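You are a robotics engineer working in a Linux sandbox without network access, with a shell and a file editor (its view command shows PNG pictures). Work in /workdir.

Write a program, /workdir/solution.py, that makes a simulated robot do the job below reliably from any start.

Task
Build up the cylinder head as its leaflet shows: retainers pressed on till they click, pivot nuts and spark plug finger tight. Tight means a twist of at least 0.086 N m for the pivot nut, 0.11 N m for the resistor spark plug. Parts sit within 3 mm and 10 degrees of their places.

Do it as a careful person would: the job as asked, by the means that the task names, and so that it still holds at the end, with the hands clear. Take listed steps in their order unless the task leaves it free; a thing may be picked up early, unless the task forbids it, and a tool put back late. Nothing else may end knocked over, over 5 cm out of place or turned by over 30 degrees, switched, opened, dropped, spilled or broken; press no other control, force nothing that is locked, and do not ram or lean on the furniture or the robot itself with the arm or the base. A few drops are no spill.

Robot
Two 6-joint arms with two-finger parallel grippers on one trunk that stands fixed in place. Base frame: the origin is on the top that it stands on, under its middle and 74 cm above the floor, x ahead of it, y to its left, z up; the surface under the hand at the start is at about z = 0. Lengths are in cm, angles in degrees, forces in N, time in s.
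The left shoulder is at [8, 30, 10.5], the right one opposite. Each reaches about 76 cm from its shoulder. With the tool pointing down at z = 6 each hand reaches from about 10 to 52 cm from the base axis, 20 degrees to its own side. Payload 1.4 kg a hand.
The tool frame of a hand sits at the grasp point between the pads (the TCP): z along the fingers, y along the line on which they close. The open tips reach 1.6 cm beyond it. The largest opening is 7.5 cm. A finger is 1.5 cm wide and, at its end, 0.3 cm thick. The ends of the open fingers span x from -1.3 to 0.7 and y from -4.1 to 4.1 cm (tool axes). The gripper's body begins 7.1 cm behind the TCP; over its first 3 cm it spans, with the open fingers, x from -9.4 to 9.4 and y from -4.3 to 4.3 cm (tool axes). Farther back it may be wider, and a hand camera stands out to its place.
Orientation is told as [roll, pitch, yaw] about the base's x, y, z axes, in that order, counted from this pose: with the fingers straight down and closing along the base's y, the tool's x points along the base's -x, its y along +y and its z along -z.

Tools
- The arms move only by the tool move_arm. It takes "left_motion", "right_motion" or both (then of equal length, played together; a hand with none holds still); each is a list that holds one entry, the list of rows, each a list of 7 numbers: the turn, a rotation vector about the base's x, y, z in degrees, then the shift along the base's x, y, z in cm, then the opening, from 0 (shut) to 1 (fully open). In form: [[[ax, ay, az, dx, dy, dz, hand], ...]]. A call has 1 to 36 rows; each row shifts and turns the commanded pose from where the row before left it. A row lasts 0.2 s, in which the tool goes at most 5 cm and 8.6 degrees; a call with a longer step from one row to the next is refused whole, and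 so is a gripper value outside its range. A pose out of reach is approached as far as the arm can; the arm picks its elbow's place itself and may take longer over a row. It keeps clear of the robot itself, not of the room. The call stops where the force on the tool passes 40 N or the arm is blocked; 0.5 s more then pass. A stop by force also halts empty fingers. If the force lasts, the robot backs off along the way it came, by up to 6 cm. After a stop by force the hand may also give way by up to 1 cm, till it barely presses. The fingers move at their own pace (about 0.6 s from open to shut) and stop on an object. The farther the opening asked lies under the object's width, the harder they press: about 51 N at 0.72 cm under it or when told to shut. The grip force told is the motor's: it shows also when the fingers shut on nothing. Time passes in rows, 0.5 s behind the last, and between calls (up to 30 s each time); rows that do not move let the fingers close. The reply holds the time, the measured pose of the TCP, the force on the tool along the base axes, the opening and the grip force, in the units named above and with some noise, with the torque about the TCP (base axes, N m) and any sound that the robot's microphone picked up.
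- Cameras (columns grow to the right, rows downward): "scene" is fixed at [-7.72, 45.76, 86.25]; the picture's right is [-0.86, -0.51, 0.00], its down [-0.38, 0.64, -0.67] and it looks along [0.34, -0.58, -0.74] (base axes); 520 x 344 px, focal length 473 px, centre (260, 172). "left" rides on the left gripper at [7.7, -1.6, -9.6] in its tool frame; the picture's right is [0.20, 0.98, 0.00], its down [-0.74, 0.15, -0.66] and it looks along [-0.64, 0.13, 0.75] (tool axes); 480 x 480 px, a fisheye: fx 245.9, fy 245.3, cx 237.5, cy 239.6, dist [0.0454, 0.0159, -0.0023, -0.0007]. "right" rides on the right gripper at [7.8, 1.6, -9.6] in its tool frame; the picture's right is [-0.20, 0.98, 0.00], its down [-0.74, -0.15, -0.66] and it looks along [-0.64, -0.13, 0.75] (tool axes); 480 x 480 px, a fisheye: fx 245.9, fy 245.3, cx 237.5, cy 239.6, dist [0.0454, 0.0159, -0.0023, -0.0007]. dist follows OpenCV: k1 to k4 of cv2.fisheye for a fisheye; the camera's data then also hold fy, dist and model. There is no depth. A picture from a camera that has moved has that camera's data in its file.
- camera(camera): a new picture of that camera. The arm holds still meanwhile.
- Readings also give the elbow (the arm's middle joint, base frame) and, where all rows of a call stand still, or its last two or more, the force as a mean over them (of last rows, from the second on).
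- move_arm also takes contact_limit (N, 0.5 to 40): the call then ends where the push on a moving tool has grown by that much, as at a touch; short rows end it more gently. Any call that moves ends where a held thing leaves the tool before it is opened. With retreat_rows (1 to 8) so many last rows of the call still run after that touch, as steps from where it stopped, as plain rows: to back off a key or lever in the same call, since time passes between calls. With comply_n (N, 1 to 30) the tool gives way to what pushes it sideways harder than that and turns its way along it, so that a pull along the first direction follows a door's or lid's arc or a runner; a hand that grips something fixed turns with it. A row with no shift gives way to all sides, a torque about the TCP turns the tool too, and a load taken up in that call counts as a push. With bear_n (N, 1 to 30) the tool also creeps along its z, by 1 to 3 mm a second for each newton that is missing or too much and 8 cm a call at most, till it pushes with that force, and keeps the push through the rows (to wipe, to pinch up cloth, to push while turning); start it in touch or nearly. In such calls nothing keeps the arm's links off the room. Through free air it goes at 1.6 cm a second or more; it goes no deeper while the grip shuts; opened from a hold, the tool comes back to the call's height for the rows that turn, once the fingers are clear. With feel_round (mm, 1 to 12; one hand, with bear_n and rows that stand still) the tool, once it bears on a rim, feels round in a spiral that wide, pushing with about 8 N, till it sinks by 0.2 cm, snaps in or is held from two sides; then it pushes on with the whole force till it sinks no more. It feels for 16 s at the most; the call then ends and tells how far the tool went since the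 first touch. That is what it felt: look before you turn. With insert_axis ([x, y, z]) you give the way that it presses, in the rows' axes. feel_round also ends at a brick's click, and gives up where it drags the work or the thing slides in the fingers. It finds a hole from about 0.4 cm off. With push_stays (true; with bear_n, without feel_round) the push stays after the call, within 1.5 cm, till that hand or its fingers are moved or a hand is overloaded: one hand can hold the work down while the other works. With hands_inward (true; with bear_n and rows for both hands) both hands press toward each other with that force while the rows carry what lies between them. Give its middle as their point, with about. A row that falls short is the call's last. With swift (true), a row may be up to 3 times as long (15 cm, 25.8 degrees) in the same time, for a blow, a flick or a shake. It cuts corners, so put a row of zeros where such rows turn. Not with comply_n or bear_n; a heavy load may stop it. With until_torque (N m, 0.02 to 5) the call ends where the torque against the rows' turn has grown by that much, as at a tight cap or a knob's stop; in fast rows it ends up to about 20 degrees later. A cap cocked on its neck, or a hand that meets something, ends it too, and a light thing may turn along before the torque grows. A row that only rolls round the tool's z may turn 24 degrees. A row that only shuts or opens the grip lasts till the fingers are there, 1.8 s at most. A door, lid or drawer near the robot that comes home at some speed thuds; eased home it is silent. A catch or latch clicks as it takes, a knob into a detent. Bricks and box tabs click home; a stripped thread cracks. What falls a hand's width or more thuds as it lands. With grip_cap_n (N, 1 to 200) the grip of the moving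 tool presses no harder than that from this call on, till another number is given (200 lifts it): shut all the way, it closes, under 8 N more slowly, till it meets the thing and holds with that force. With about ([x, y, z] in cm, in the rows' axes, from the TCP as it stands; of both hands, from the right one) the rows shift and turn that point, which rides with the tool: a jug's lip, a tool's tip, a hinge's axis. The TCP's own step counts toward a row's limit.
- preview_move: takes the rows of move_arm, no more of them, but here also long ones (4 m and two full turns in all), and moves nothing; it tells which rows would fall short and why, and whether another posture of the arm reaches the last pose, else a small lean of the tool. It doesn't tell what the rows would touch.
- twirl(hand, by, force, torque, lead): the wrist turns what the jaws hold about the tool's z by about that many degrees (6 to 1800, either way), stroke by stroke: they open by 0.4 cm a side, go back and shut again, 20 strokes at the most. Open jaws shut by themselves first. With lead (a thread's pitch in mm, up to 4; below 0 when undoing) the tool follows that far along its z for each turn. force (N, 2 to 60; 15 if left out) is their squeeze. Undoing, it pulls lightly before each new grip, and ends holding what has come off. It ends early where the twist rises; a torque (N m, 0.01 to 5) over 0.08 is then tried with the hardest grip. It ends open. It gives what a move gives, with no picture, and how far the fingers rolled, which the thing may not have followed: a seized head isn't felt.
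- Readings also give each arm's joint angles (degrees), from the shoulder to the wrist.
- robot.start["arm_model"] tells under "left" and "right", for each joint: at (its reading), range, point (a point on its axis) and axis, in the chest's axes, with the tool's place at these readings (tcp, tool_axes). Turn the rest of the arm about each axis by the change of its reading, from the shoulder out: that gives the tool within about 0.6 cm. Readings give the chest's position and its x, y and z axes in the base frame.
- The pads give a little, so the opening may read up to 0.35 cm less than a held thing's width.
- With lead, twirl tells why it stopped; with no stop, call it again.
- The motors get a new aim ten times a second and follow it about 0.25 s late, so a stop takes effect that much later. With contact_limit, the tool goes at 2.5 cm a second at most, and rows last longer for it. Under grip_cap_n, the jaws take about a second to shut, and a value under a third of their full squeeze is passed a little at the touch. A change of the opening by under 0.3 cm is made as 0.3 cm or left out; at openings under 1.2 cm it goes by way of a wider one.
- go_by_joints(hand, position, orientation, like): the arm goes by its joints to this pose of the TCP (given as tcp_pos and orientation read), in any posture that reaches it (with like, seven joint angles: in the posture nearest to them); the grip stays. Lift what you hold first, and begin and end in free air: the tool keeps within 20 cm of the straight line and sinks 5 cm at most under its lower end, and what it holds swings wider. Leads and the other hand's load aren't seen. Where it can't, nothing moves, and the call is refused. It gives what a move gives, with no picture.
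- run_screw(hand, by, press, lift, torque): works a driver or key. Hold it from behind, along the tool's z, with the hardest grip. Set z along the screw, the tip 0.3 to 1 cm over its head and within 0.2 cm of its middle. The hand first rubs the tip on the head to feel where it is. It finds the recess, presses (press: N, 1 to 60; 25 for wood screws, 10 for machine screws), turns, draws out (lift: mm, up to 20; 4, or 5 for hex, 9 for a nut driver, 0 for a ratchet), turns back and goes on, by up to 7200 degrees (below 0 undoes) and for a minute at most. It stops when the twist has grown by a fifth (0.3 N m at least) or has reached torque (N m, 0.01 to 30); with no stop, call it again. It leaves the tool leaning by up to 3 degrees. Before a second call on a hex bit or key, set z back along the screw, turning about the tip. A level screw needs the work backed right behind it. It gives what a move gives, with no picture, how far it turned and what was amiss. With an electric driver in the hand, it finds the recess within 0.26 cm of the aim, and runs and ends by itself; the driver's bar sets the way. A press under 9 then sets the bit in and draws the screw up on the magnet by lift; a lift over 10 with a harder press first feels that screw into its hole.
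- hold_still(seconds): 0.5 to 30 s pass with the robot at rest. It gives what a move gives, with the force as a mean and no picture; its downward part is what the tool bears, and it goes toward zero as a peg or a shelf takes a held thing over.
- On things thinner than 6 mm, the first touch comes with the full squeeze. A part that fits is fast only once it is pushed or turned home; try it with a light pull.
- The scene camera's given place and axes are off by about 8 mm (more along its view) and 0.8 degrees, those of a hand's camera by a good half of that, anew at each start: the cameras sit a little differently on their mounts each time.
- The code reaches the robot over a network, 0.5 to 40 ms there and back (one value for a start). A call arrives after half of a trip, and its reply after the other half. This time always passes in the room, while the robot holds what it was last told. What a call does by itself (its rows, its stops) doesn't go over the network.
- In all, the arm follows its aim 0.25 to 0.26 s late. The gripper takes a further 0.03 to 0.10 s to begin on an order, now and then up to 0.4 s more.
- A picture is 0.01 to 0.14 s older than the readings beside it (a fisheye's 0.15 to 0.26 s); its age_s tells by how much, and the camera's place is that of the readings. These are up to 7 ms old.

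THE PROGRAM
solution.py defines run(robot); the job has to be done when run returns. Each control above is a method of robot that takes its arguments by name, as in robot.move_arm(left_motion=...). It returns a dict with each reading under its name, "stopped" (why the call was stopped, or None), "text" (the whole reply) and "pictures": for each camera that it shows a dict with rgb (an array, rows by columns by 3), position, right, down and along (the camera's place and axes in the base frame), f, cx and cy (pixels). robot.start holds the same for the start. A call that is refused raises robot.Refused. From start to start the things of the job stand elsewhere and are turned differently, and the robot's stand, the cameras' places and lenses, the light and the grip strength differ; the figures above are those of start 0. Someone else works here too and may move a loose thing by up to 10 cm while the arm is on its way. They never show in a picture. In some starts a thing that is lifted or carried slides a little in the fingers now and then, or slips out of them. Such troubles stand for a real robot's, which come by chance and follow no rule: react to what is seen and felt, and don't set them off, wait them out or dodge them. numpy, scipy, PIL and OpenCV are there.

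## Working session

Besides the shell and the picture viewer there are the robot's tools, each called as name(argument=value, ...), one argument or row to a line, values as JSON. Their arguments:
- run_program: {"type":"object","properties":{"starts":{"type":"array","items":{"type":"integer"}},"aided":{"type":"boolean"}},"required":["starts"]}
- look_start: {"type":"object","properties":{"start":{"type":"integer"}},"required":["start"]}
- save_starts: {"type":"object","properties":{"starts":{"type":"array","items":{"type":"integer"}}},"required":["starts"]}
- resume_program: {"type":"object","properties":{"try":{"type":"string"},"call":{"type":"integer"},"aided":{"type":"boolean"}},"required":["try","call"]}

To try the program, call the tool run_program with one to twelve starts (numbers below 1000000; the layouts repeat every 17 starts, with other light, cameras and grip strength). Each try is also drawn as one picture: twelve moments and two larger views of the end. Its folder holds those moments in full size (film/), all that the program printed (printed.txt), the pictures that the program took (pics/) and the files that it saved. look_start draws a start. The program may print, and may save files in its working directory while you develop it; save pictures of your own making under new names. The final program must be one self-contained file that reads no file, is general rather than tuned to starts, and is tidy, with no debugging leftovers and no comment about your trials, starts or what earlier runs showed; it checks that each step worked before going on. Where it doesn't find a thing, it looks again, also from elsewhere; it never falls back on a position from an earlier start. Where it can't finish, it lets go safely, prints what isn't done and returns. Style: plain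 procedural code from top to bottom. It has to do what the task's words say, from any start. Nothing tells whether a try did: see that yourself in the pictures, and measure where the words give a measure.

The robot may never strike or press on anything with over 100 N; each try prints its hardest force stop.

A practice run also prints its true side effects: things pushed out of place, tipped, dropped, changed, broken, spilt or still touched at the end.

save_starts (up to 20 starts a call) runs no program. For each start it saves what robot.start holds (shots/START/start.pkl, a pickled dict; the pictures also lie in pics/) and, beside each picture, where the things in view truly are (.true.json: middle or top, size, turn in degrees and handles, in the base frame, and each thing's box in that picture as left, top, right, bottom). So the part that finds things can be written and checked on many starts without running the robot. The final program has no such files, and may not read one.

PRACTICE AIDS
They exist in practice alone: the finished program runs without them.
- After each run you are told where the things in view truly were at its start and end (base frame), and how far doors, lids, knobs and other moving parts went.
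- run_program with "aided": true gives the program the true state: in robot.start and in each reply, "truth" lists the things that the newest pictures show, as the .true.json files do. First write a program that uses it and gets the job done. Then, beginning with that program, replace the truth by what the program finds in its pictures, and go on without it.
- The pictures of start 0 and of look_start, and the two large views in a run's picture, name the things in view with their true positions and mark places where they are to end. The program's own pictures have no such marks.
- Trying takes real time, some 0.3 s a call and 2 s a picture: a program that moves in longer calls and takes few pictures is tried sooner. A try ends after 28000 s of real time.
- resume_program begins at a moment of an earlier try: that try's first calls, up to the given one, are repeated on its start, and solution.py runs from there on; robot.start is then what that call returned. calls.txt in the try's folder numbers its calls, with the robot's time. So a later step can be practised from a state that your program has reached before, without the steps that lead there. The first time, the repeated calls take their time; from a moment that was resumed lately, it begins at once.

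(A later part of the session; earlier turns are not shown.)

```bash
cd /workdir && cat src/b_shapes.py src/d_move.py
```

```text
# ---------------------------------------------------------------- shapes

UNSEEN, ANY, DARK, GREY, STEEL, BRASS, PALE = range(7)
DECK = 8.42
STUD_TOP = 13.94
SIDES = (-2.1, 2.1)
VALVE_X, ROD_X, PLUG_X = -2.5, 2.0, -7.2
ROD_LENGTH = 11.5
PITCH = 0.125
ROD_HOLES = (-2.2, 2.2)
MOUNT = {
    "left": from_axes([7.8, -1.6, -9.65], [[0.203, 0.979, 0], [-0.738, 0.153, -0.657], [-0.643, 0.133, 0.754]]),
    "right": from_axes([7.8, 1.6, -9.65], [[-0.203, 0.979, 0], [-0.738, -0.153, -0.657], [-0.643, -0.133, 0.754]]),
}


def ring(radius, z, x=0.0, y=0.0, corners=20):
    angle = np.arange(corners) * 2 * np.pi / corners
    return np.c_[x + radius * np.cos(angle), y + radius * np.sin(angle), np.full(corners, z)]


def drum(radius, low, high, x=0.0, y=0.0, corners=20):
    return np.r_[ring(radius, low, x, y, corners), ring(radius, high, x, y, corners)]


def block(x0, x1, y0, y1, z0, z1):
    return np.array([[x, y, z] for x in (x0, x1) for y in (y0, y1) for z in (z0, z1)], float)


def rounded(x0, x1, half, radius, z):
    centres = [(x1 - radius, half - radius), (x0 + radius, half - radius),
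               (x0 + radius, radius - half), (x1 - radius, radius - half)]
    return np.concatenate([np.roll(ring(radius, z, x, y, 24), -6 * k, axis=0)[:7] for k, (x, y) in enumerate(centres)])


def shape(solids, loops=()):
    """Convex solids (corners, look of the outline, look of the creases) and flat loops (corners, look)."""
    ends, normals, looks, owners, planes = [], [], [], [], []
    for owner, (corners, outline, crease) in enumerate(solids):
        hull = ConvexHull(corners)
        for i, neighbours in enumerate(hull.neighbors):
            for k, j in enumerate(neighbours):
                bend = hull.equations[i, :3] @ hull.equations[j, :3]
                if j > i and bend < 0.99999:
                    ends.append(corners[np.delete(hull.simplices[i], k)])
                    normals.append(hull.equations[[i, j], :3])
                    looks.append([outline, crease if bend < 0.75 else UNSEEN])
                    owners.append(owner)
        planes.append(hull.equations[np.unique(hull.equations.round(5), axis=0, return_index=True)[1]])
    for corners, look in loops:
        normal = unit(np.cross(corners[1] - corners[0], corners[len(corners) // 2] - corners[0]))
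        for pair in zip(corners, np.roll(corners, -1, axis=0)):
            ends.append(pair)
            normals.append([normal, normal])
            looks.append([UNSEEN, look])
            owners.append(-1)
    dots = np.concatenate([np.linspace(a, b, int(norm(b - a) / 0.5) + 2) for a, b in ends])
    middle = (dots.min(axis=0) + dots.max(axis=0)) / 2
    return dict(ends=np.array(ends), normals=np.array(normals), looks=np.array(looks), owners=np.array(owners),
                planes=np.concatenate(planes), firsts=np.cumsum([0] + [len(p) for p in planes[:-1]]),
                outlines=np.array([solid[1] for solid in solids]), corners=np.concatenate([s[0] for s in solids]),
                dots=thinned(dots, 0.45),
                splits=np.cumsum([len(solid[0]) for solid in solids[:-1]], dtype=int),
                middle=middle, radius=norm(dots - middle, axis=1).max())


def distances_to(form, points):
    """About how far each point is outside a shape; below zero inside it."""
    depths = points @ form["planes"][:, :3].T + form["planes"][:, 3]
    return np.maximum.reduceat(depths, form["firsts"], axis=1).min(axis=1)


def head_shape():
    """Origin on the table between the studs, x toward the holes for the push rods."""
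    top = rounded(-8.8, 4.4, 5.5, 1.4, DECK)
    solids = [(np.r_[top, top - [0, 0, 0.25]], UNSEEN, UNSEEN),
              (np.r_[rounded(-8.7, 4.3, 5.4, 1.4, DECK - 0.1), rounded(-8.7, 4.3, 5.4, 1.4, 2.4)], UNSEEN, UNSEEN),
              (block(-9.15, 5.1, -6.55, 6.55, 0, 1), GREY, UNSEEN)]
    loops = [(top, GREY), (ring(0.71, DECK, PLUG_X), DARK), (ring(1.3, DECK, PLUG_X, corners=28), ANY),
             (rounded(-4.19, 3.46, 4.18, 1, DECK + 0.45), ANY), (rounded(-4.61, 3.88, 4.6, 1.42, DECK + 0.45), ANY)]
    for y in SIDES:
        solids += [(drum(0.58, DECK, 12.29, 0, y), DARK, UNSEEN), (drum(0.415, 12.29, STUD_TOP, 0, y), DARK, UNSEEN),
                   (drum(0.745, DECK, 9.09, VALVE_X, y), ANY, UNSEEN), (drum(0.3, DECK, 10.5, VALVE_X, y), ANY, UNSEEN),
                   (drum(0.26, 10.5, 12.31, VALVE_X, y), ANY, UNSEEN)]
        loops.append((ring(0.418, DECK, ROD_X, y), DARK))
    return shape(solids, loops)


def guide_shape():
    """Origin between the holes for the studs, x toward the channel."""
    solids = [(block(-0.96, 0.965, -3.31, 3.31, 0, 0.21), BRASS, UNSEEN),
              (block(0.965, 3.035, -3.31, 3.31, 1.36, 1.61), BRASS, ANY),
              (block(0.965, 1.165, -3.31, 3.31, 0, 1.36), BRASS, UNSEEN),
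              (block(2.835, 3.035, -3.31, 3.31, 0, 1.36), BRASS, UNSEEN)]
    return shape(solids, [(ring(0.64, 0.21, 0, y), ANY) for y in SIDES] + [(ring(0.376, 1.61, ROD_X, y), DARK) for y in SIDES])


def rocker_shape():
    """Origin under the hole, x toward the dome for the push rod."""
    half = np.r_[ring(0.88, 0, ROD_X, corners=16)[:5], [[-1.2, 0.92, 0], [-3.06, 0.62, 0]]]
    plate = np.r_[half, half * [1, -1, 1]]
    wall = np.array([[x, y, z] for y in (0.78, 0.9)
                     for x, z in ((-1.09, 0.76), (-1.09, 1.38), (-0.72, 1.69), (0.76, 1.69), (2.01, 1.07), (2.01, 0.76))])
    lug = block(-2.95, -1.92, 0.38, 0.62, 0, 0.49)
    solids = [np.r_[plate + [0, 0, 0.49], plate + [0, 0, 0.76]], wall, wall * [1, -1, 1], lug, lug * [1, -1, 1],
              np.r_[ring(0.57, 0.76, ROD_X), ring(0.43, 1.04, ROD_X), ring(0.17, 1.19, ROD_X)], drum(0.66, 0.1, 0.49, ROD_X)]
    pad = block(-3.03, -2.03, -0.45, 0.45, 0.79, 0.79)[[0, 4, 6, 2]]
    return shape([(corners, STEEL, UNSEEN) for corners in solids], [(ring(0.43, 0.76), DARK), (pad, ANY)])


def rod_shape():
    end = np.r_[ring(0.1, 0.02, corners=12), ring(0.23, 0.1, corners=12), ring(0.3, 0.3, corners=12)]
    return shape([(np.r_[end, [0, 0, ROD_LENGTH] - end], ANY, UNSEEN)])


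@lru_cache(None)
def coil_shape(phase):
    """The gleam along a spring's wire: six turns, of which the outer ones are closed."""
    turn = np.arange(0, 2161, 30)
    height = np.interp(turn, [0, 260, 400, 1760, 1900, 2160], [0.11, 0.23, 0.4, 2.6, 2.77, 2.89])
    cuts = carry(rz(turn + phase) @ at(1.03, 0, height) @ rx(90), ring(0.09, 0, corners=6))
    form = shape([(np.r_[first, last], PALE, UNSEEN) for first, last in zip(cuts, cuts[1:])])
    lengthwise = norm(form["ends"][:, 0] - form["ends"][:, 1], axis=1) > 0.3
    return dict(form, **{key: form[key][lengthwise] for key in ("ends", "normals", "looks", "owners")})


def leaflet_shape():
    """An easel of card; x points away from the reader."""
    corners = np.array([[x, y, z] for y in (-21.15, 21.15) for x, z in ((-9.62, 0.08), (5.2, 26.45), (9.6, 0))])
    form = shape([(corners, UNSEEN, UNSEEN)], [(corners[[0, 1, 4, 3]], GREY)])
    front = np.linspace(np.linspace(corners[0], corners[1], 20), np.linspace(corners[3], corners[4], 20), 29)
    return dict(form, dots=np.r_[form["dots"], front.reshape(-1, 3)])


SHAPES = {
    "head": head_shape(),
    "leaflet": leaflet_shape(),
    "shoulder": shape([(block(-3.6, 3.6, -10, 10, 0, 0.8), UNSEEN, UNSEEN), (drum(5.2, 0, 14), UNSEEN, UNSEEN),
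                       (drum(7.4, 8, 16), UNSEEN, UNSEEN)]),
    "mast": shape([(drum(radius, low, high), UNSEEN, UNSEEN)
                   for radius, low, high in ((5.4, 0, 3.5), (3.2, 0, 8), (5.2, 8, 50))]),
    "link": shape([(block(-4.5, 4.5, -4.5, 4.5, -4, 30), UNSEEN, UNSEEN)]),
    "stand": shape([(block(-1.6, 1.6, -8.4, 4.05, 0, 2.6), ANY, ANY), (block(-1.58, 1.58, -9.55, 5.2, 0, 0.1), ANY, UNSEEN)],
                   [(ring(0.37, 2.6, 0, y), DARK) for y in ROD_HOLES] + [(ring(0.7, 2.6, 0, -6.6), DARK)]),
    "guide": guide_shape(),
    "rocker": rocker_shape(),
    "rod": rod_shape(),
    "spring": shape([(drum(1.08, 0.03, 2.97), GREY, UNSEEN)]),
    "retainer": shape([(np.r_[drum(1.09, 0.54, 0.84), drum(1.03, 0.48, 0.9)], BRASS, UNSEEN), (drum(0.68, 0, 0.5), BRASS, UNSEEN)],
                      [(ring(0.35, 0.9), ANY)]),
    "nut": shape([(carry(rz(30), drum(0.866, 1.16, 2.36, corners=6)), BRASS, ANY),
                  (np.r_[ring(0.57, 0), drum(0.665, 0.3, 1.16)], BRASS, UNSEEN)],
                 [(ring(0.425, 0)[::-1], DARK), (ring(0.425, 2.36), DARK)]),
    "plug": shape([(drum(0.69, 0, 1.19), DARK, UNSEEN), (drum(1.015, 1.19, 1.95), ANY, UNSEEN),
                   (drum(1.03, 1.95, 3.05), UNSEEN, UNSEEN), (np.r_[ring(0.65, 3.05), ring(0.59, 6.38)], PALE, UNSEEN),
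                   (drum(0.23, 6.38, 7.3), ANY, UNSEEN)]),
}


@lru_cache(128)
def hand_shape(width):
    """The gripper in the tool's frame at an opening, with its camera."""
    def section(z, front, back, inner, outer, outer_back):
        return np.array([[front, inner, z], [front, outer, z], [back, inner, z], [back, outer_back, z]])

    tip, middle = section(1.455, 0.603, -0.575, 0.008, 0.289, 0.289), section(-0.943, 0.561, -2.654, 0.069, 0.707, 0.5)
    root = section(-5.1, 0.632, -6.469, 0.36, 2.339, 1.5)
    finger = [(np.r_[tip, middle], DARK), (np.r_[middle, root], DARK), (block(-6, 0.9, 0.1, 2.6, -7.4, -4.8), UNSEEN)]
    solids = [((corners + [0, width / 2, 0]) * [1, side, 1], look, UNSEEN) for side in (1, -1) for corners, look in finger]
    return shape(solids + [(block(-9.4, 0.6, -4.6, 4.6, -10, -6.6), UNSEEN, UNSEEN),
                           (drum(2.833, -17, -9.8, -4.4, corners=40), DARK, UNSEEN)])


# ---------------------------------------------------------------- the parts and their places

ROUND = np.arange(0, 360, 15)
X_AXIS, Y_AXIS, Z_AXIS = np.eye(3)[:, None]
RADIAL = ring(1, 0, corners=24)[:12]

# rests: how a part lies on the table, and how else it may lie after a fall. grips: where the pads meet it, the lines
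# on which they may close, the width and how far the pads' point lies beyond the tool's; the first grip is the one to
# fit it with. gates: the heights at which it may catch on its way down. seat: the height at which it is let go.
# shows: the share of its edges by which it is known to be there. twist: the torque at which it counts as tight.
PARTS = {
    "guide": dict(name="push rod guide", brass=True, places=[(0, 0)], turns=[0], force=35,
                  rests=[at(), at(z=1.61) @ rx(180), at(z=3.035) @ ry(90), at(z=3.31) @ rx(90), at(z=3.31) @ rx(-90)],
                  grips=[((1.9, 0, 1), Y_AXIS, 6.62, 0.9)] + [((2, y, 1.1), X_AXIS, 2.1, 0.9) for y in (-2.2, 0, 2.2)],
                  gates=(13.95, 12.35, 9.05), seat=8.45, shows=0.5),
    "spring": dict(name="valve spring", brass=False, places=[(VALVE_X, y) for y in SIDES], turns=ROUND, force=20,
                   rests=[at(), at(z=1.1) @ ry(90)], grips=[((0, 0, 2.1), RADIAL, 2.1, 0.9)],
                   gates=(12.3, 9.1), seat=8.45, shows=0.42, length=3),
    "retainer": dict(name="spring retainer", brass=True, places=[(VALVE_X, y) for y in SIDES], turns=ROUND, force=35,
                     rests=[at(), at(z=0.9) @ rx(180)], grips=[((0, 0, 0.7), RADIAL, 2.2, 1.15)],
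                     gates=(12.3, 11.8), seat=11.2, shows=0.5),
    "rod": dict(name="push rod", brass=False, places=[(ROD_X, y) for y in SIDES], turns=ROUND, force=35,
                rests=[at(z=0.3) @ ry(90)], grips=[((0, 0, 10.6), RADIAL, 0.6, 0.9), ((0, 0, 6.5), Y_AXIS, 0.6, 0.9)],
                gates=(10.05, 8.42, 4.6), seat=3.8, shows=0.55, length=ROD_LENGTH),
    "rocker": dict(name="rocker arm", brass=False, places=[(0, y) for y in SIDES], turns=[0], force=35,
                   rests=[at(), at(z=1.69) @ rx(180), at(z=0.91) @ rx(90), at(z=0.91) @ rx(-90)],
                   grips=[((0.2, 0, 1.1), Y_AXIS, 1.94, 0.9), ((1.7, 0, 0.75), Y_AXIS, 1.8, 0.9),
                          ((-1.5, 0, 0.7), Y_AXIS, 1.8, 0.9), ((-0.1, 0, 0.7), X_AXIS, 5.95, 0.9)],
                   gates=(13.8, 12.75), seat=12.1, shows=0.5),
    "nut": dict(name="pivot nut", brass=True, places=[(0, y) for y in SIDES], turns=ROUND, force=35,
                rests=[at(z=0.75) @ ry(90), at(), at(z=2.36) @ rx(180)],
                grips=[((0, 0, 1.75), RADIAL, 1.73, 1.15), ((0, 0, 1.18), Z_AXIS, 2.36, 1.15)],
                gates=(14.0,), seat=13.5, shows=0.5, hexagon=1.85, tight=12.8, twist=0.14),
    "plug": dict(name="spark plug", brass=False, places=[(PLUG_X, 0)], turns=ROUND, force=35,
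                 rests=[at(z=0.97) @ ry(90)], grips=[((0, 0, 2.5), Y_AXIS, 2.17, 1.0), ((0, 0, 4.4), Y_AXIS, 1.3, 1.0)],
                 gates=(8.42,), seat=7.8, shows=0.38, hexagon=2.6, tight=7.3, twist=0.18),
}


# ---------------------------------------------------------------- moving

FRICTION = np.array([0.35, 0.55, 0.6, 0.45, 0.45, 0.38])
STIFFNESS = np.array([1.4, 1.4, 1.4, 0.17, 0.17, 0.17])  # N m a degree
FULL_OPENING = 7.5
CAMERA_BOX = shape([(carry(at(7.8, 0, -9.65) @ ry(-41), block(-1.9, 1.9, -3.5, 3.5, -3.4, 0.3)), UNSEEN, UNSEEN),
                    (block(0, 7, -2.5, 2.5, -13, -9.5), UNSEEN, UNSEEN)])


def take_command(hand):
    """Makes the commanded pose a known one: where the tool is."""
    reply = JOB["reply"]
    ARM[hand].update(command=read_pose(hand, joints_now(hand)), adrift=False)
    try:
        JOB["reply"] = JOB["robot"].go_by_joints(hand=hand, position=reply[hand + "_tcp_pos"],
                                                 orientation=reply[hand + "_orientation"], like=reply[hand + "_joint angles"])
    except JOB["robot"].Refused:
        pass


def send(hand, commands, grips, **options):
    """Plays commanded poses as rows. False if the call was stopped."""
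    arm, rows = ARM[hand], []
    for before, after, grip in zip([arm["command"], *commands], commands, grips):
        rows.append([*to_step(after @ inv(before))[3:], *(after - before)[:3, 3], grip])
    for first in range(0, len(rows), 36):
        part = np.array(rows[first:first + 36], float)
        try:
            reply = JOB["reply"] = JOB["robot"].move_arm(**{hand + "_motion": [part.tolist()]}, **options)
        except JOB["robot"].Refused:
            return False
        arm.update(command=commands[first + len(part) - 1], grip=part[-1, 6])
        JOB["clicks"] += any(sound in reply["text"].partition("heard:")[2] for sound in ("snap", "click"))
        if "now the measured" in reply["text"]:
            arm.update(command=read_pose(hand, joints_now(hand)), adrift=True)
            return False
        if reply["stopped"] or "out of reach" in reply["text"]:
            take_command(hand)
            return False
    return True


def commands_for(hand, path):
    """Commanded poses that lead the joints along a path in spite of their friction."""
    arm, commands = ARM[hand], []
    before = joints_now(hand)
    lag = ((read_joints(hand, arm["command"]) - before) / FRICTION).clip(-1, 1)
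    last = arm["command"]
    for joints in path:
        lag = (lag + (joints - before) / 0.2).clip(-1, 1)
        command, before = read_pose(hand, within_limits(hand, joints + FRICTION * lag)), joints
        step = to_step(inv(last) @ command)
        commands += list(between(last, command, int(max(norm(step[:3]) / 4.8, norm(step[3:]) / 8.4)) + 1))
        last = command
    return commands


def follow(hand, path, grip=None, **options):
    commands = commands_for(hand, [joints for joints in path if np.isfinite(joints).all()])
    return send(hand, commands + commands[-1:], [ARM[hand]["grip"] if grip is None else grip] * (len(commands) + 1), **options)


def slide(hand, pose, step=1.0, **options):
    """Takes the tool to a pose along a straight line."""
    way = to_step(inv(tool_now(hand)) @ pose)
    path = joints_for(hand, between(tool_now(hand), pose, int(max(norm(way[:3]) / step, norm(way[3:]) / 6)) + 1))
    reached = np.cumprod(leeway(hand, path) > -3) > 0
    return reached.any() and follow(hand, path[reached], **options) and reached.all()


def lower(hand, depth):
    """Takes the commanded pose straight down, so that the tool keeps the line on which it has settled."""
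    command = true_pose(hand, read_joints(hand, ARM[hand]["command"]))
    path = joints_for(hand, at(z=-np.r_[np.linspace(0, depth, int(abs(depth) / 0.35) + 2)[1:], depth]) @ command)
    path = within_limits(hand, path[np.cumprod(leeway(hand, path) > -3) > 0])
    return send(hand, read_pose(hand, path), [ARM[hand]["grip"]] * len(path))


def rise(hand, height):
    """Lifts the tool straight up, and takes the other arm away if that is in its way."""
    goal = at(z=height) @ tool_now(hand)
    for _ in range(3):
        slide(hand, goal)
        if (goal - tool_now(hand))[2, 3] < 0.8:
            return
        park(other_than(hand))


def set_grip(hand, width, rows=1, **options):
    send(hand, [ARM[hand]["command"]] * (rows + 1), [np.clip(width / FULL_OPENING, 0, 1)] * (rows + 1), **options)


def sweep(hand, start, end):
    """The joints along the straight way between two postures, a third of a fast row apart."""
    poses = read_pose(hand, np.linspace(start, end, 9))
    steps = np.array([to_step(step) for step in inv(poses[:-1]) @ poses[1:]])
    count = 8 * max(norm(steps[:, :3], axis=1).max() / 1.2, norm(steps[:, 3:], axis=1).max() / 2.5)
    return np.linspace(start, end, int(count) + 2)[1:]


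def arm_balls(hand, joints):
    """Centres of balls of 4 cm radius that cover an arm's links down to the wrist, and the motor that stands out there."""
    arm = ARM[hand]
    slopes = np.radians(np.cumsum(joints[..., 1:4], axis=-1))
    links = np.stack([np.sin(slopes), np.cos(slopes)], axis=-1) * arm["links"][:, None]
    shares = np.array([np.clip(t - np.arange(3), 0, 1) for t in np.r_[np.arange(0, 2.01, 0.125), 2.5, 3]])
    flat = arm["shoulder"] + shares @ links
    motor = flat[..., -1:, :] + unit(links[..., 2:, :]) @ [[-1.2, 7], [-7, -1.2]]
    flat = np.concatenate([flat, motor], axis=-2)
    return carry(at(*arm["base"]) @ rz(joints[..., 0]), np.insert(flat, 1, 0, axis=-1))


def arm_dots(hand):
    """Points all round an arm, as far from it as the robot keeps its other arm."""
    dots = [ball + ring(5, z, corners=8) for ball in arm_balls(hand, joints_now(hand)) for z in (-3, 3)]
    dots += [carry(tool_now(hand), form["dots"]) for form in (hand_shape(round(width_now(hand), 1)), CAMERA_BOX)]
    dots = thinned(np.concatenate(dots), 2)
    return thinned(np.concatenate([dots + shift for shift in (*ring(3.5, 0, corners=6), (0, 0, -3.5), (0, 0, 0), (0, 0, 3.5))]), 1.5)


def room_for(hand, skip=(), drops=(0,)):
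    """Points on all that this hand has to keep clear of, with the other arm lowered by each of the drops."""
    dots = [carry(place_of(thing), thing["shape"]["dots"]) for thing in things_but([ARM[hand]["held"], *skip])]
    return cKDTree(np.concatenate(dots + [arm_dots(other_than(hand)) - [0, 0, drop] for drop in drops]))


def forms_in_hand(hand, width):
    """The shapes that ride with the tool, with their poses in it."""
    thing = ARM[hand]["held"]
    return [(hand_shape(round(width, 1)), np.eye(4)), (CAMERA_BOX, np.eye(4))] + ([(thing["shape"], thing["in_hand"])] if thing else [])


def gap_at(hand, joints, room, width, loaded=True):
    """The gap between the room and the arm, with its load or without, up to 3 cm."""
    tool, gap = true_pose(hand, joints), min(3, room.query(arm_balls(hand, joints)[7:])[0].min() - 4.5)
    for form, offset in forms_in_hand(hand, width)[:2 + loaded]:
        near = room.data[room.query_ball_point(carry(tool @ offset, [form["middle"]])[0], form["radius"] + 3)]
        near = carry(inv(tool @ offset), near)
        near = near[((near > form["corners"].min(axis=0) - 3) & (near < form["corners"].max(axis=0) + 3)).all(axis=1)]
        gap = distances_to(form, near).min(initial=gap)
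    return gap


def height_at(hand, joints, width):
    """How high the lowest point of the hand and its load is."""
    corners = np.concatenate([carry(offset, form["corners"]) for form, offset in forms_in_hand(hand, width)])
    return carry(true_pose(hand, joints), corners)[..., 2].min(axis=-1)


def travel(hand, pose, width=None):
    """Takes the tool to a pose through free air, slowly where it is narrow. False if there is no way."""
    if ARM[hand]["adrift"]:
        take_command(hand)
    start, end, room = joints_now(hand), joints_for(hand, pose), room_for(hand)
    if leeway(hand, end) < 0.5:
        return False
    opening, ends = max(width_now(hand), width or 0), np.array([start, end])
    end_gaps = np.array([[gap_at(hand, joints, room, opening) for joints in ends], height_at(hand, ends, opening) - JOB["floor"]])

    def free(path):
        away = norm(true_pose(hand, path)[:, None, :3, 3] - true_pose(hand, ends)[:, :3, 3], axis=2)
        gaps, heights = np.minimum(1.5, (end_gaps[:, None] - 0.2 + 0.12 * (away - 6).clip(0)).min(axis=2))
        return ((height_at(hand, path, opening) > heights + JOB["floor"]).all()
                and all(gap_at(hand, path[k], room, opening) > gaps[k] for k in np.argsort(np.arange(len(path)) % 5)))

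    routes = [[]] if free(sweep(hand, start, end)) else []
    vias = start + (end - start) * JOB["random"].uniform(-0.1, 1.1, (200, 1))
    vias += JOB["random"].normal([0, -12, -8, -8, 0, 0], [14, 14, 14, 14, 8, 10], vias.shape)
    lifted = [joints_for(hand, at(z=height) @ tool @ ry(-lean)) for tool in (tool_now(hand), pose)
              for height, lean in ((3, 0), (6, 0), (10, 0), (7, 10), (12, 15))]
    onward, back = [], []
    for via in sorted((via for via in (*lifted, *vias) if leeway(hand, via) > 2), key=lambda via: norm(via - start) + norm(end - via)):
        if routes or not free(via[None]):
            continue
        reached, leads = free(sweep(hand, start, via)), free(sweep(hand, via, end))
        if reached and leads:
            routes = [[via]]
        elif reached:
            routes = [[via, other] for other in back[:4] if free(sweep(hand, via, other))]
            onward.append(via)
        elif leads:
            routes = [[other, via] for other in onward[:4] if free(sweep(hand, other, via))]
            back.append(via)
    if not routes:
        return False
    postures, path = [start, *routes[0], end], []
    for first, last in zip(postures, postures[1:]):
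        path += [joints for k, joints in enumerate(sweep(hand, first, last)[:-1]) if k % 3 == 2 or gap_at(hand, joints, room, opening) < 2.5]
        path += [last]
    return follow(hand, path, None if width is None else width / FULL_OPENING)


def park(hand):
    """Takes an arm out of the way, to its own side."""
    for bearing in (50, 70, 25):
        pose = at(*ARM[hand]["base"]) @ rz(bearing if hand == "left" else -bearing) @ at(24, 0, 24) @ downward(0, 25)
        if norm((pose - tool_now(hand))[:3, 3]) < 5 or travel(hand, pose):
            return


def settle(hand, pose, point=(0, 0, 0), tolerance=0.08, tries=5):
    """Brings a point that rides with the tool to where it is at this pose, and gives by how much it still misses.

    The joints stick, so each try backs off first.
    """
    aim = goal = joints_for(hand, pose)
    rising = 3 * np.nan_to_num(joints_for(hand, at(z=0.5) @ pose) - goal)[1:4]
    back = np.r_[1, rising * min(1, 5 / (abs(rising).max() + 1e-9)), 1.6, 1.6]
    for attempt in range(tries + 1):
        miss = norm((carry(pose, [point]) - carry(tool_now(hand), [point])) * [1, 1, 0.4])
        if miss < tolerance or attempt == tries or leeway(hand, goal) < -1:
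            break
        if not follow(hand, [aim + back * share for share in (0.5, 1, 1, 0.75, 0.5, 0.25, 0)]):
            return np.inf
        aim = goal + (aim - goal + (goal - joints_now(hand)) * (0.8 if attempt == 0 else 0.5)).clip(-2, 2)
    return miss
```

```bash
cd /workdir && cat src/c_see.py && cat dv.py
```

```text
# ---------------------------------------------------------------- fitting shapes to the hand cameras' pictures

def to_pixels(view, points):
    radius = np.hypot(points[:, 0], points[:, 1]) + 1e-12
    angle = np.arctan2(radius, points[:, 2]).clip(0, 1.9)
    bent = angle * np.polyval([*view["dist"][::-1], 1], angle ** 2)
    return points[:, :2] * (bent / radius)[:, None] * [view["f"], view["fy"]] + [view["cx"], view["cy"]]


def to_rays(view, pixels):
    flat = (np.asarray(pixels, float) - [view["cx"], view["cy"]]) / [view["f"], view["fy"]]
    angle = bent = norm(flat, axis=1)
    for _ in range(8):
        angle = bent / np.polyval([*view["dist"][::-1], 1], angle ** 2)
    return np.c_[unit(flat) * np.sin(angle)[:, None], np.cos(angle)]


def in_picture(view, pixels):
    return (pixels > 4).all(axis=1) & (pixels < 475).all(axis=1) & (norm(pixels - [view["cx"], view["cy"]], axis=1) < 272)


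def crossed(form, eye, points, grow=-0.02, far=1.0):
    """Which of a shape's solids lie on the line of sight to each point."""
    near = form["planes"][:, :3] @ eye + form["planes"][:, 3] - grow
    fall = near - (points @ form["planes"][:, :3].T + form["planes"][:, 3] - grow)
    cut = near / np.where(abs(fall) < 1e-9, 1e-9, fall)
    enter = np.maximum.reduceat(np.where(fall > 0, cut, np.where(near > 0, np.inf, 0)), form["firsts"], axis=1)
    leave = np.minimum.reduceat(np.where(fall < 0, cut, far), form["firsts"], axis=1)
    return enter < np.minimum(leave, far)


def unhidden(points, screens):
    """Which points (camera's frame) no screen hides. A screen is a shape, its pose and a margin."""
    free, rays = np.ones(len(points), bool), unit(points)
    for form, pose, margin in screens:
        back, middle = inv(pose), carry(pose, [form["middle"]])[0]
        near = free & (norm(middle - rays * (rays @ middle).clip(0)[:, None], axis=1) < form["radius"] + 2 * abs(margin))
        if near.any():
            free[near] = ~crossed(form, back[:3, 3], carry(back, points[near]), margin).any(axis=1)
    return free


def edge_points(view, form, pose, screens, gap):
    """Points along the edges that a shape shows at a pose in the camera's frame, gap pixels apart."""
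    eye, (first, last) = inv(pose)[:3, 3], form["ends"].swapaxes(0, 1)
    facing = np.einsum("ekj,ej->ek", form["normals"], eye - first) > 0
    outline = facing[:, 0] != facing[:, 1]
    looks = np.where(outline, form["looks"][:, 0], np.where(facing[:, 0], form["looks"][:, 1], UNSEEN))
    edges = np.flatnonzero(looks)
    lengths = norm(to_pixels(view, carry(pose, first[edges])) - to_pixels(view, carry(pose, last[edges])), axis=1) / gap
    marks = np.r_[0, np.cumsum(lengths)]
    along = np.arange(0.5, marks[-1])
    which = np.searchsorted(marks, along) - 1
    edges = edges[which]
    points = first[edges] + ((along - marks[which]) / lengths[which])[:, None] * (last - first)[edges]
    pixels = to_pixels(view, carry(pose, points))
    keep = in_picture(view, pixels) & unhidden(carry(pose, points), [(form, pose, -0.02), *screens])
    edges, points, pixels = edges[keep], points[keep], pixels[keep]
    ways = unit(last - first)[edges]
    normals = unit(to_pixels(view, carry(pose, points + 0.01 * ways)) - pixels)[:, ::-1] * [-1, 1]
    outward = np.where(form["owners"][edges, None] < 0, np.cross(ways, form["normals"][edges, 0]), form["normals"][edges].sum(axis=1))
    normals *= np.sign(((to_pixels(view, carry(pose, points + 0.01 * outward)) - pixels) * normals).sum(axis=1) + 1e-12)[:, None]
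    behind = crossed(form, eye, carry(inv(pose), to_rays(view, pixels + 0.8 * normals)), 0, 1e3)
    keep = ~((behind & (form["outlines"] == looks[edges, None])).any(axis=1) & outline[edges] & (looks[edges] != ANY))
    return dict(points=points[keep], pixels=pixels[keep], normals=normals[keep], looks=looks[edges][keep])


def edge_strength(view, edge, reach):
    """How much the picture resembles each point's edge, every half pixel along its normal."""
    steps = np.arange(-reach - 1, reach + 1.01, 0.5)
    colour = 0
    for side in (-1, 0, 1):
        spots = (edge["pixels"] + side * edge["normals"][:, ::-1] * [1, -1])[:, None] + steps[:, None] * edge["normals"][:, None]
        colour = colour + cv2.remap(view["image"], spots.astype(np.float32), None, cv2.INTER_LINEAR, borderMode=cv2.BORDER_REPLICATE) / 3
    rise, level = colour[:, 3:-1] - colour[:, 1:-3], (colour[:, 4:] + colour[:, :-4]) / 2 + 15
    lighter = rise.mean(axis=2) / level.mean(axis=2)
    bluer = rise[..., 2] / level[..., 2] - rise[..., 0] / level[..., 0]
    looks = edge["looks"][:, None]
    dark, grey = lighter.clip(0), 2 * (-bluer).clip(0)
    strengths = {DARK: dark, GREY: grey, STEEL: np.hypot(0.6 * dark, grey), BRASS: np.hypot(2 * bluer.clip(0), 0.5 * lighter),
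                 PALE: np.hypot((-rise[..., 2] / level[..., 2]).clip(0), grey)}
    return steps[2:-2], np.select([looks == look for look in strengths], list(strengths.values()), np.hypot(lighter, 2 * bluer))


def edge_peaks(steps, strength):
    before, middle, after = strength[:, :-2], strength[:, 1:-1], strength[:, 2:]
    peak = (middle > before) & (middle >= after) & (middle > 0.035)
    places = steps[1:-1] + 0.25 * (before - after) / np.where(peak, before - 2 * middle + after, -1)
    weights = np.where(peak, middle ** 2 / (middle ** 2 + 0.01), 0)
    best = np.argsort(-weights, axis=1)[:, :6]
    return np.take_along_axis(places, best, axis=1), np.take_along_axis(weights, best, axis=1)


def nearest_peak(places, weights, expected, blur):
    share = weights * np.exp(-0.5 * ((places - expected[:, None]) / blur) ** 2)
    total = share.sum(axis=1)
    return (share * places).sum(axis=1) / (total + 1e-9), total / (total + 0.15)


def edge_slopes(view, pose, edge):
    """How the points move along their normals as the shape shifts and turns in its own frame."""
    seen = carry(pose, edge["points"])
    slopes = np.stack([((to_pixels(view, seen + 1e-3 * pose[:3, k]) - edge["pixels"]) * edge["normals"]).sum(axis=1)
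                       for k in range(3)], axis=1) * 1e3
    return np.c_[slopes, np.radians(np.cross(edge["points"], slopes))]


def fit(view, form, pose, trust, screens=(), blurs=(4, 2, 1, 0.6), prior=None, gap=2.0, others=()):
    """Draws a shape (posed in the camera's frame) onto the picture's edges; trust weighs the prior pose.

    Others are further views, each with this camera's pose in its own frame and with its screens. Gives
    the pose, the share of its edges that were found, and the weight of what the pictures tell.
    """
    prior = pose if prior is None else prior
    for blur in blurs:
        found = []
        for picture, link, hiders in [(view, np.eye(4), screens), *others]:
            edge = edge_points(picture, form, link @ pose, hiders, gap)
            if len(edge["pixels"]) >= 8:
                found.append((*edge_peaks(*edge_strength(picture, edge, np.ceil(3 * blur + 1))), edge_slopes(picture, link @ pose, edge)))
        if not found:
            return pose, 0.0, np.zeros((6, 6))
        *peaks, slopes = map(np.concatenate, zip(*found))
        home, step = to_step(inv(pose) @ prior), np.zeros(6)
        for _ in range(10):
            places, weights = nearest_peak(*peaks, slopes @ step, blur)
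            weighted = slopes.T * weights / (4 * blur ** 2)
            step = np.linalg.solve(weighted @ slopes + trust, weighted @ places + trust @ home)
        pose = pose @ from_step(step)
    return pose, nearest_peak(*peaks, slopes @ step, 0.6)[1].mean(), weighted @ slopes


def evidence(views, form, pose):
    """How much the views, as fit takes them, speak for a pose: hidden edges count as if they were found by chance."""
    total = 0
    for weight, (view, link, screens) in zip((1,) if len(views) == 1 else (0.67, 1.33), views):
        edge = edge_points(view, form, link @ pose, [], 1.5)
        shown = unhidden(carry(link @ pose, edge["points"]), screens)
        if shown.sum() >= 8:
            found = nearest_peak(*edge_peaks(*edge_strength(view, edge, 3)), np.zeros(len(shown)), 0.6)[1]
            total += weight * (shown * (found - 0.55)).mean()
    return total


def shift_scores(view, edge, shifts):
    """How well the picture bears out the edges as they shift along their normals, for each row of shifts."""
    steps, strength = edge_strength(view, edge, int(abs(shifts).max()) + 2)
    strength = cv2.GaussianBlur((strength ** 2 / (strength ** 2 + 0.01)).astype(np.float32), (9, 1), 3)
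    return strength[np.arange(len(strength)), ((shifts - steps[0]) * 2).round().astype(int)].mean(axis=1)


def best_shifts(view, form, pose, screens, reach, count):
    """The scores and poses to which sliding the shape across the picture, by up to reach pixels, fits it best."""
    edge = edge_points(view, form, pose, screens, 3)
    if len(edge["pixels"]) < 8:
        return []
    grid = np.arange(-reach, reach + 0.1, 1.5)
    shifts = np.stack(np.meshgrid(grid, grid), axis=-1).reshape(-1, 2)
    scores, middle, found = shift_scores(view, edge, shifts @ edge["normals"].T), edge["pixels"].mean(axis=0), []
    for _ in range(count):
        shift = shifts[scores.argmax()]
        turn = np.degrees(np.cross(*to_rays(view, [middle, middle + shift])))
        found.append((scores.max(), from_step(np.r_[0, 0, 0, turn]) @ pose))
        scores[norm(shifts - shift, axis=1) < 6] = 0
    return found


def search(view, form, guesses, trust, screens, reach, blurs=(3, 2, 1, 0.6), count=3, gap=2.0):
    """The best fit of a shape within reach pixels of any of the guesses, as fit gives it."""
    starts = [(score, start, guess) for guess in guesses
              for score, start in (best_shifts(view, form, guess, screens, reach, count) if reach else [(0, guess)])]
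    fits = [fit(view, form, start, trust, screens, blurs, guess, gap)
            for _, start, guess in sorted(starts, key=lambda start: -start[0])[:count]]
    return max(fits, key=lambda result: result[1], default=(guesses[0], 0.0, np.zeros((6, 6))))


def within(*spreads):
    """The trust in a pose that may be off by so much along and about its own axes."""
    return np.diag(np.array(spreads, float) ** -2.0)


def trust_in(pose, *spreads):
    """The trust in a pose whose spreads are told along and about the axes of the frame that it is given in."""
    change = np.kron(np.eye(2), pose[:3, :3])
    change[:3, 3:] = np.radians(np.cross(pose[:3, 3], pose[:3, :3].T).T)
    return change.T @ within(*spreads) @ change


def view_of(hand, picture):
    other = other_than(hand)
    return dict(picture, hand=hand, image=picture["rgb"].astype(np.float32), joints=joints_now(hand), width=width_now(hand),
                other_joints=joints_now(other), other_width=width_now(other))


def look(hand):
    return view_of(hand, JOB["robot"].camera(camera=hand)["pictures"][hand])


def camera_of(view, state=None):
    return true_pose(view["hand"], view["joints"], state) @ ARM[view["hand"]]["mount"]


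def find_mount(view):
    """Where the camera sits on its gripper, from a picture of the open fingers."""
    guess = inv(MOUNT[view["hand"]])
    trust = trust_in(guess, 0.4, 0.4, 0.4, 0.3, 0.3, 0.3)
    return inv(fit(view, hand_shape(round(view["width"], 1)), guess, trust, blurs=(10, 7, 4, 2, 1, 0.6))[0])


def add_thing(kind, **facts):
    THINGS.append(dict(facts, kind=kind, shape=SHAPES[kind]))
    return THINGS[-1]


def things_of(kind):
    return [thing for thing in THINGS if thing["kind"] == kind]


def things_but(skip):
    return [thing for thing in THINGS if not any(thing is skipped for skipped in skip)]


def loose_things():
    return [thing for thing in THINGS if "merit" in thing and "on_head" not in thing]


def forget(thing):
    THINGS[:] = things_but([thing])


def middle_of(thing):
    return carry(place_of(thing), [thing["shape"]["middle"]])[0]


def place_of(thing):
    """A thing's pose in the room, or in the hand that holds it."""
    for hand in HANDS:
        if ARM[hand]["held"] is thing:
            return tool_now(hand) @ thing["in_hand"]
    return head_pose() @ thing["on_head"] if "on_head" in thing else thing["pose"]


def link_poses(hand, joints):
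    shoulder = at(*ARM[hand]["base"]) @ rz(joints[0]) @ at(ARM[hand]["shoulder"][0], 0, ARM[hand]["shoulder"][1]) @ ry(joints[1])
    return shoulder, shoulder @ at(z=ARM[hand]["links"][0]) @ ry(joints[2])


def screens_in(view, skip=(), margin=0.1):
    """All that may hide something in a view."""
    hand, other, back = view["hand"], other_than(view["hand"]), inv(camera_of(view))
    links = (*link_poses(other, view["other_joints"]), link_poses(hand, view["joints"])[0])
    return [(hand_shape(round(view["width"], 1)), inv(ARM[hand]["mount"]), 0.15 + margin / 4),
            (hand_shape(round(view["other_width"], 1)), back @ true_pose(other, view["other_joints"]), 0.1 + 1.5 * margin),
            *[(SHAPES["link"], back @ pose, margin) for pose in links],
            *[(thing["shape"], back @ place_of(thing), margin) for thing in things_but(skip)]]


def shown_share(view, form, pose, screens):
    """How much of a shape is in the picture and unhidden."""
    points = carry(pose, form["dots"])
    return (in_picture(view, to_pixels(view, points)) & unhidden(points, screens)).mean()


def learn_from(view, pose, told):
    """Calibrates the arm by the head's pose in its camera's frame."""
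    weight = inv(inv(told + 1e-6 * np.eye(6)) + inv(within(0.08, 0.08, 0.08, 0.25, 0.25, 0.2)))
    calibrate(lambda state: to_step(inv(pose) @ inv(camera_of(view, state)) @ head_pose(state)), weight)


def see_head(view, reaches=(4, 12), learn=False):
    """Notes where the head is by this arm's reckoning, seeking it within so many pixels. False if the view doesn't show it."""
    screens, guess, fits = screens_in(view, things_of("head")), inv(camera_of(view)) @ head_pose(), []
    for reach in reaches:
        if all(score < 0.6 for _, score, _ in fits):
            trust, blurs = trust_in(at(z=-10), *[0.035 * reach] * 3, *[0.12 * reach] * 3), (5, 3, 2, 1, 0.6)[2 * (reach < 10):]
            fits.append(search(view, SHAPES["head"], [guess], trust, screens, reach, blurs, gap=3))
    pose, score, told = max(fits, key=lambda result: result[1])
    if score > 0.55 and learn:
        learn_from(view, pose, told)
    ARM[view["hand"]]["head"] = camera_of(view) @ (pose if score > 0.45 else guess)
    return score > 0.55
"""development harness: traces core.run"""
import sys,pickle,time,copy,os,json,traceback
sys.path.insert(0,'/workdir')
import numpy as np, core
from core import *
np.set_printoptions(precision=2,suppress=True,linewidth=200)
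NAMES={'push rod guide':'guide','valve spring':'spring','push rod':'rod','rocker arm':'rocker','spring retainer':'retainer','pivot nut':'nut','resistor spark plug':'plug','cylinder head leaflet':'leaflet'}
LOG=dict(views=[],calls=0,truth=None,stack=[],replies=[],infit=0)
def say(*a): print(f"[{LOG['calls']}]"+' '*len(LOG['stack']),*a)
class Spy:
    def __init__(s,robot,start=None): s.robot=robot; s.start=start or robot.start; s.Refused=robot.Refused; LOG['truth']=robot.start.get('truth')
    def __getattr__(s,n):
        def f(**k):
            try: r=getattr(s.robot,n)(**k)
            except s.Refused as e: say('REFUSED',n,e); raise
            LOG['calls']+=1
            if r.get('truth'): LOG['truth']=r['truth']
            LOG['replies'].append((LOG['calls'],n,'/'.join(LOG['stack']),{a:b for a,b in r.items() if a not in('pictures','truth','arm_model')},{h:ARM[h].get('command') for h in ARM}))
            if n!='camera':
                odd=[l for l in r['text'].split('\n') if l and not l.startswith(('left_','right_','chest','time_s','left joints','right joints','stops so','hardest press'))]
                if odd: say('!',n,'/'.join(LOG['stack']),odd)
            return r
        return f
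_view_of=core.view_of
def view_of2(hand,picture):
    v=_view_of(hand,picture)
    if 'view_from' not in LOG['stack']:
        v.update(tag='/'.join(LOG['stack'][-2:]),call=LOG['calls'],truth=LOG['truth'],state=JOB['state'].copy(),mount=ARM[hand].get('mount'),fits=[],
             things=[{k:x for k,x in t.items() if k!='shape'} for t in THINGS],heads={h:ARM[h].get('head') for h in ARM},held={h:next((i for i,t in enumerate(THINGS) if t is ARM[h]['held']),None) for h in ARM},
             reply={a:b for a,b in JOB['reply'].items() if a.startswith(HANDS)}); LOG['views'].append(v)
        for old in LOG['views'][:-8]:
            if 'rgb' in old and 'keep' in LOG: old.pop('rgb'); old.pop('image')
    return v
core.view_of=view_of2
def kind_of(form): return next((k for k,s in SHAPES.items() if s is form),'coil' if len(form['firsts'])>60 else 'hand')
def wrap_fit(name):
    f=getattr(core,name)
    def g(view,form,*a,**k):
        LOG['infit']+=1
        try: r=f(view,form,*a,**k)
        finally: LOG['infit']-=1
        if not LOG['infit'] and 'fits' in view:
            if 'see_in_hand' not in LOG['stack']: view['fits'].append((kind_of(form),r[0],r[1])); LOG['score_'+('head' if form is SHAPES['head'] else 'part')]=r[1]
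        return r
    setattr(core,name,g)
wrap_fit('fit'); wrap_fit('search')
def short(x):
    if isinstance(x,dict): return x.get('kind') or x.get('hand') or '{}'
    if isinstance(x,np.ndarray): return str(x[:3,3]) if x.shape==(4,4) else str(x) if x.size<7 else f'<{x.shape}>'
    if isinstance(x,(float,np.floating)): return f'{x:.2f}'
    if isinstance(x,(tuple,list)): return '('+','.join(map(short,x))+')' if len(x)<6 else f'<{len(x)}>'
    return str(x)
def trace(name,after=None,enter=False):
    if not hasattr(core,name): return
    f=getattr(core,name)
    def g(*a,**k):
        if enter: say(name,*map(short,a),'...')
        LOG['stack'].append(name); t=time.process_time()
        try: r=f(*a,**k)
        finally: LOG['stack'].pop()
        t=time.process_time()-t
        x=after(r,*a) if after else ''
        if x is not None: say(name,*([] if enter else map(short,a)),'->',short(r),x,f'({t:.0f}s)' if t>2 else '')
        return r
    setattr(core,name,g)
quiet=lambda *a:None
def status(h):
    r=JOB['reply']; return f"F {r[h+'_force']} w {r[h+'_grip_width']}"
def tr(kind,near=None):
    T=[t for t in LOG['truth'] or [] if NAMES.get(t['name'])==kind]
    if near is not None and T: T=[min(T,key=lambda t:norm(np.array(t['centre'])-near))]
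    return ' '.join(f"T{t['centre']} y{t['yaw']} t{t['tilt']} z{t['foot_top_z']}" for t in T)
def trt(thing): return tr(thing['kind'],middle_of(thing))
def listing(*a): return '\n'+'\n'.join(f"      {t['kind']} {middle_of(t)} {t.get('merit',0):.2f} {trt(t)}" for t in loose_things())
def descr_move(r,thing,place):
    if r[1] is None: return ''
    g=r[2]; z=(thing['pose']@g['reaching'])[:3,2]
    return f"at {middle_of(thing)} lean {np.degrees(np.arccos(-z[2])):.0f} skew {g['skew']} w {g['width']}"
def loc(r,h,*a):
    t=ARM[h]['held']; return f"tilt {r[:2,2]*57.3} s {LOG.get('score_head',0):.2f} {LOG.get('score_part',0):.2f} ih {to_step(at(z=-1)@t['in_hand']@inv(at(z=-1)@t['taken']))[[0,1,2,4]]} {status(h)} {trt(t)}"
for n in ('view_from','align','settle','wiggle','reach_for','next_view','let_go','park','calibrate_arm','look_out','scan'): trace(n,quiet)
def in_hand(r,view,others=()):
    a=ARM[view['hand']]; pose=inv(a['mount'])@a['held']['in_hand']; LOG['score_part']=r
    for v,link,_ in [(view,np.eye(4),0),*others]: v['fits'].append((a['held']['kind'],link@pose,r))
trace('see_in_hand',in_hand)
trace('travel',lambda r,*a:None if r else 'NO WAY')
trace('see_head',lambda r,*a:None if r else f"score {LOG['score_head']:.2f}")
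trace('see_on_table',lambda r,v,t,*a:f"{max(f[2] for f in v['fits'][-12:] if f[0]!='stand'):.2f} {middle_of(t)}"+('' if r else ' '+trt(t)))
trace('find_head',lambda r:f"{JOB['state'][36:]} {[t['pose'][:2,3] for t in things_of('leaflet')]} {tr('leaflet')}")
trace('find_stand',lambda r,*a:f"{[t['pose'][:2,3] for t in things_of('rod')]} {tr('rod')}")
trace('see_seated',lambda r,h,t,*a:trt(t)); trace('rise',lambda *a:None)
trace('survey',listing); trace('choose_move',descr_move); trace('locate',loc)
trace('pick',lambda r,h,t,*a:(t.update(taken=t.get('gripped')) or '')+status(h)+' '+trt(t)); trace('feel_table',lambda r,h,*a:f"{carry(tool_now(h),hand_shape(round(width_now(h),1))['corners'])[:,2].min():.2f}")
for n in ('set_down','empty_hand','make_room','watch','press','choose_turn','tighten','insert','pass_gates','seated','choose_clearing','screw'): trace(n)
def ckpt(name):
    J={k:v for k,v in JOB.items() if k not in('robot','reply')}
    pickle.dump((J,ARM,THINGS,LOG['calls'],{k:v for k,v in JOB['robot'].start.items()}),open(f'ck{name}.pkl','wb'))
STEPS=[(kind,place) for kind,part in PARTS.items() for place in part['places']]
_fit_part=core.fit_part
def fit_part2(kind,place,*a):
    n=STEPS.index((kind,place)); ckpt(n); LOG.setdefault('keep',LOG['calls']); print(f"=== step {n} {kind} {place} call {LOG['calls']} t {JOB['reply']['time_s']} cpu {time.process_time():.0f}")
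    if n>=LOG.get('stop',99): raise StopIteration
    return _fit_part(kind,place,*a)
core.fit_part=fit_part2
def save():
    pickle.dump(dict(pics=[{k:x for k,x in v.items() if k not in('image','rgb')} for v in LOG['views']],arm={h:{k:x for k,x in ARM[h].items() if k!='held'} for h in ARM},state=JOB.get('state'),replies=LOG['replies']),open('data.pkl','wb'))
def guarded(f):
    out=sys.stdout; sys.stdout=open('log.txt','w',buffering=1)
    try: f()
    except StopIteration: pass
    except Exception: print(traceback.format_exc())
    finally: save(); print('END calls',LOG['calls'],'pics',len(LOG['views']),'t',JOB['reply']['time_s'],'cpu',round(time.process_time())); sys.stdout=out; print(*[l for l in open('log.txt') if l.startswith(('Not done','END','FAILED'))],sep='')
def run(robot): guarded(lambda:core.run(Spy(robot)))
def restore(robot,run,n):
    J,A,T,c,start=pickle.load(open(f'/workdir/runs/{run}/ck{n}.pkl','rb')); JOB.update(J,robot=Spy(robot,start),reply=robot.start); ARM.update(A); THINGS[:]=T; LOG['calls']=c
    for t in THINGS: t['shape']=SHAPES[t['kind']]
    for h in ARM: ARM[h].setdefault('shunned',[]); ARM[h].setdefault('adrift',False)
def resume(robot,run,n,stop=99):
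    restore(robot,run,n); LOG['stop']=stop
    def go():
        for s in STEPS[n:]:
            if not core.fit_part(*s): print('FAILED',s); break
        for h in HANDS: core.empty_hand(h); core.park(h)
    guarded(go)
def true_part(t):
    k=NAMES[t['name']]; x,y,z=t['centre']; yaw=t['yaw']
    if k=='guide': return at(x,y)@rz(yaw+90)@at(-1)
    if k=='rocker': return at(x,y)@rz(yaw+90)@at(.2)
    if k=='nut': return at(x,y,.75)@rz(yaw-90)@ry(90)@at(z=-1.15)
    if k=='plug': return at(x,y,.97)@rz(yaw-90)@ry(90)@at(z=-3.65)
    if k=='rod': return at(x,y,.4)
    if k=='leaflet': return at(x,y)@rz(yaw+90)
    return at(x,y)
class Fake:
    def __init__(s,start): s.start=start
def offline(start):
    """set up the state from a saved start, with a perfect calibration"""
    d=pickle.load(open(f'/workdir/shots/{start}/start.pkl','rb'))
    T=json.load(open(f'/workdir/shots/{start}/pics/000_scene.true.json'))['things']
    JOB.update(reply=d,robot=Fake(d),state=np.zeros(39),floor=3,lost=[],fallen=set(),random=np.random.default_rng(0)); THINGS.clear(); add_thing('mast',pose=at())
    for h in HANDS: learn_arm(h,d); ARM[h]['mount']=MOUNT[h]; add_thing('shoulder',pose=at(*ARM[h]['base']))
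    rods=np.mean([t['centre'] for t in T if t['name']=='push rod'],axis=0)
    JOB['state'][36:38]=rods[:2]-[4.1,-17.9]
    add_thing('head',on_head=at()); add_thing('stand',pose=at(*rods[:2]))
    for t in T:
        k=NAMES[t['name']]; add_thing(k,pose=true_part(t),**({} if k=='leaflet' else dict(hole=0) if k=='rod' else dict(merit=2)))
def load(run):
    JOB.setdefault('fallen',set())
    D=pickle.load(open(f'/workdir/runs/{run}/data.pkl','rb')); ARM.update(D['arm']); JOB['state']=D['state']
    for h in ARM: ARM[h]['held']=None
    files=sorted((f for f in os.listdir(f'/workdir/runs/{run}/pics') if f.endswith('png') and not f.startswith('000')),key=lambda f:int(f.split('_')[0]))
    for p,f in zip([p for p in D['pics'] if p['call']][::-1],files[::-1]): p['file']=f
    return D
def enter(run,v):
    """the state in which a view was taken"""
    v['rgb']=cv2.imread(f"/workdir/runs/{run}/pics/{v['file']}")[:,:,::-1].copy(); v['image']=v['rgb'].astype(np.float32)
    JOB.update(state=v['state'].copy(),reply=v['reply']); THINGS[:]=[dict(t,shape=SHAPES[t['kind']]) for t in v['things']]
    for h in ARM: ARM[h]['head']=v['heads'].get(h); ARM[h]['held']=None if v['held'].get(h) is None else THINGS[v['held'][h]]
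    return v
```

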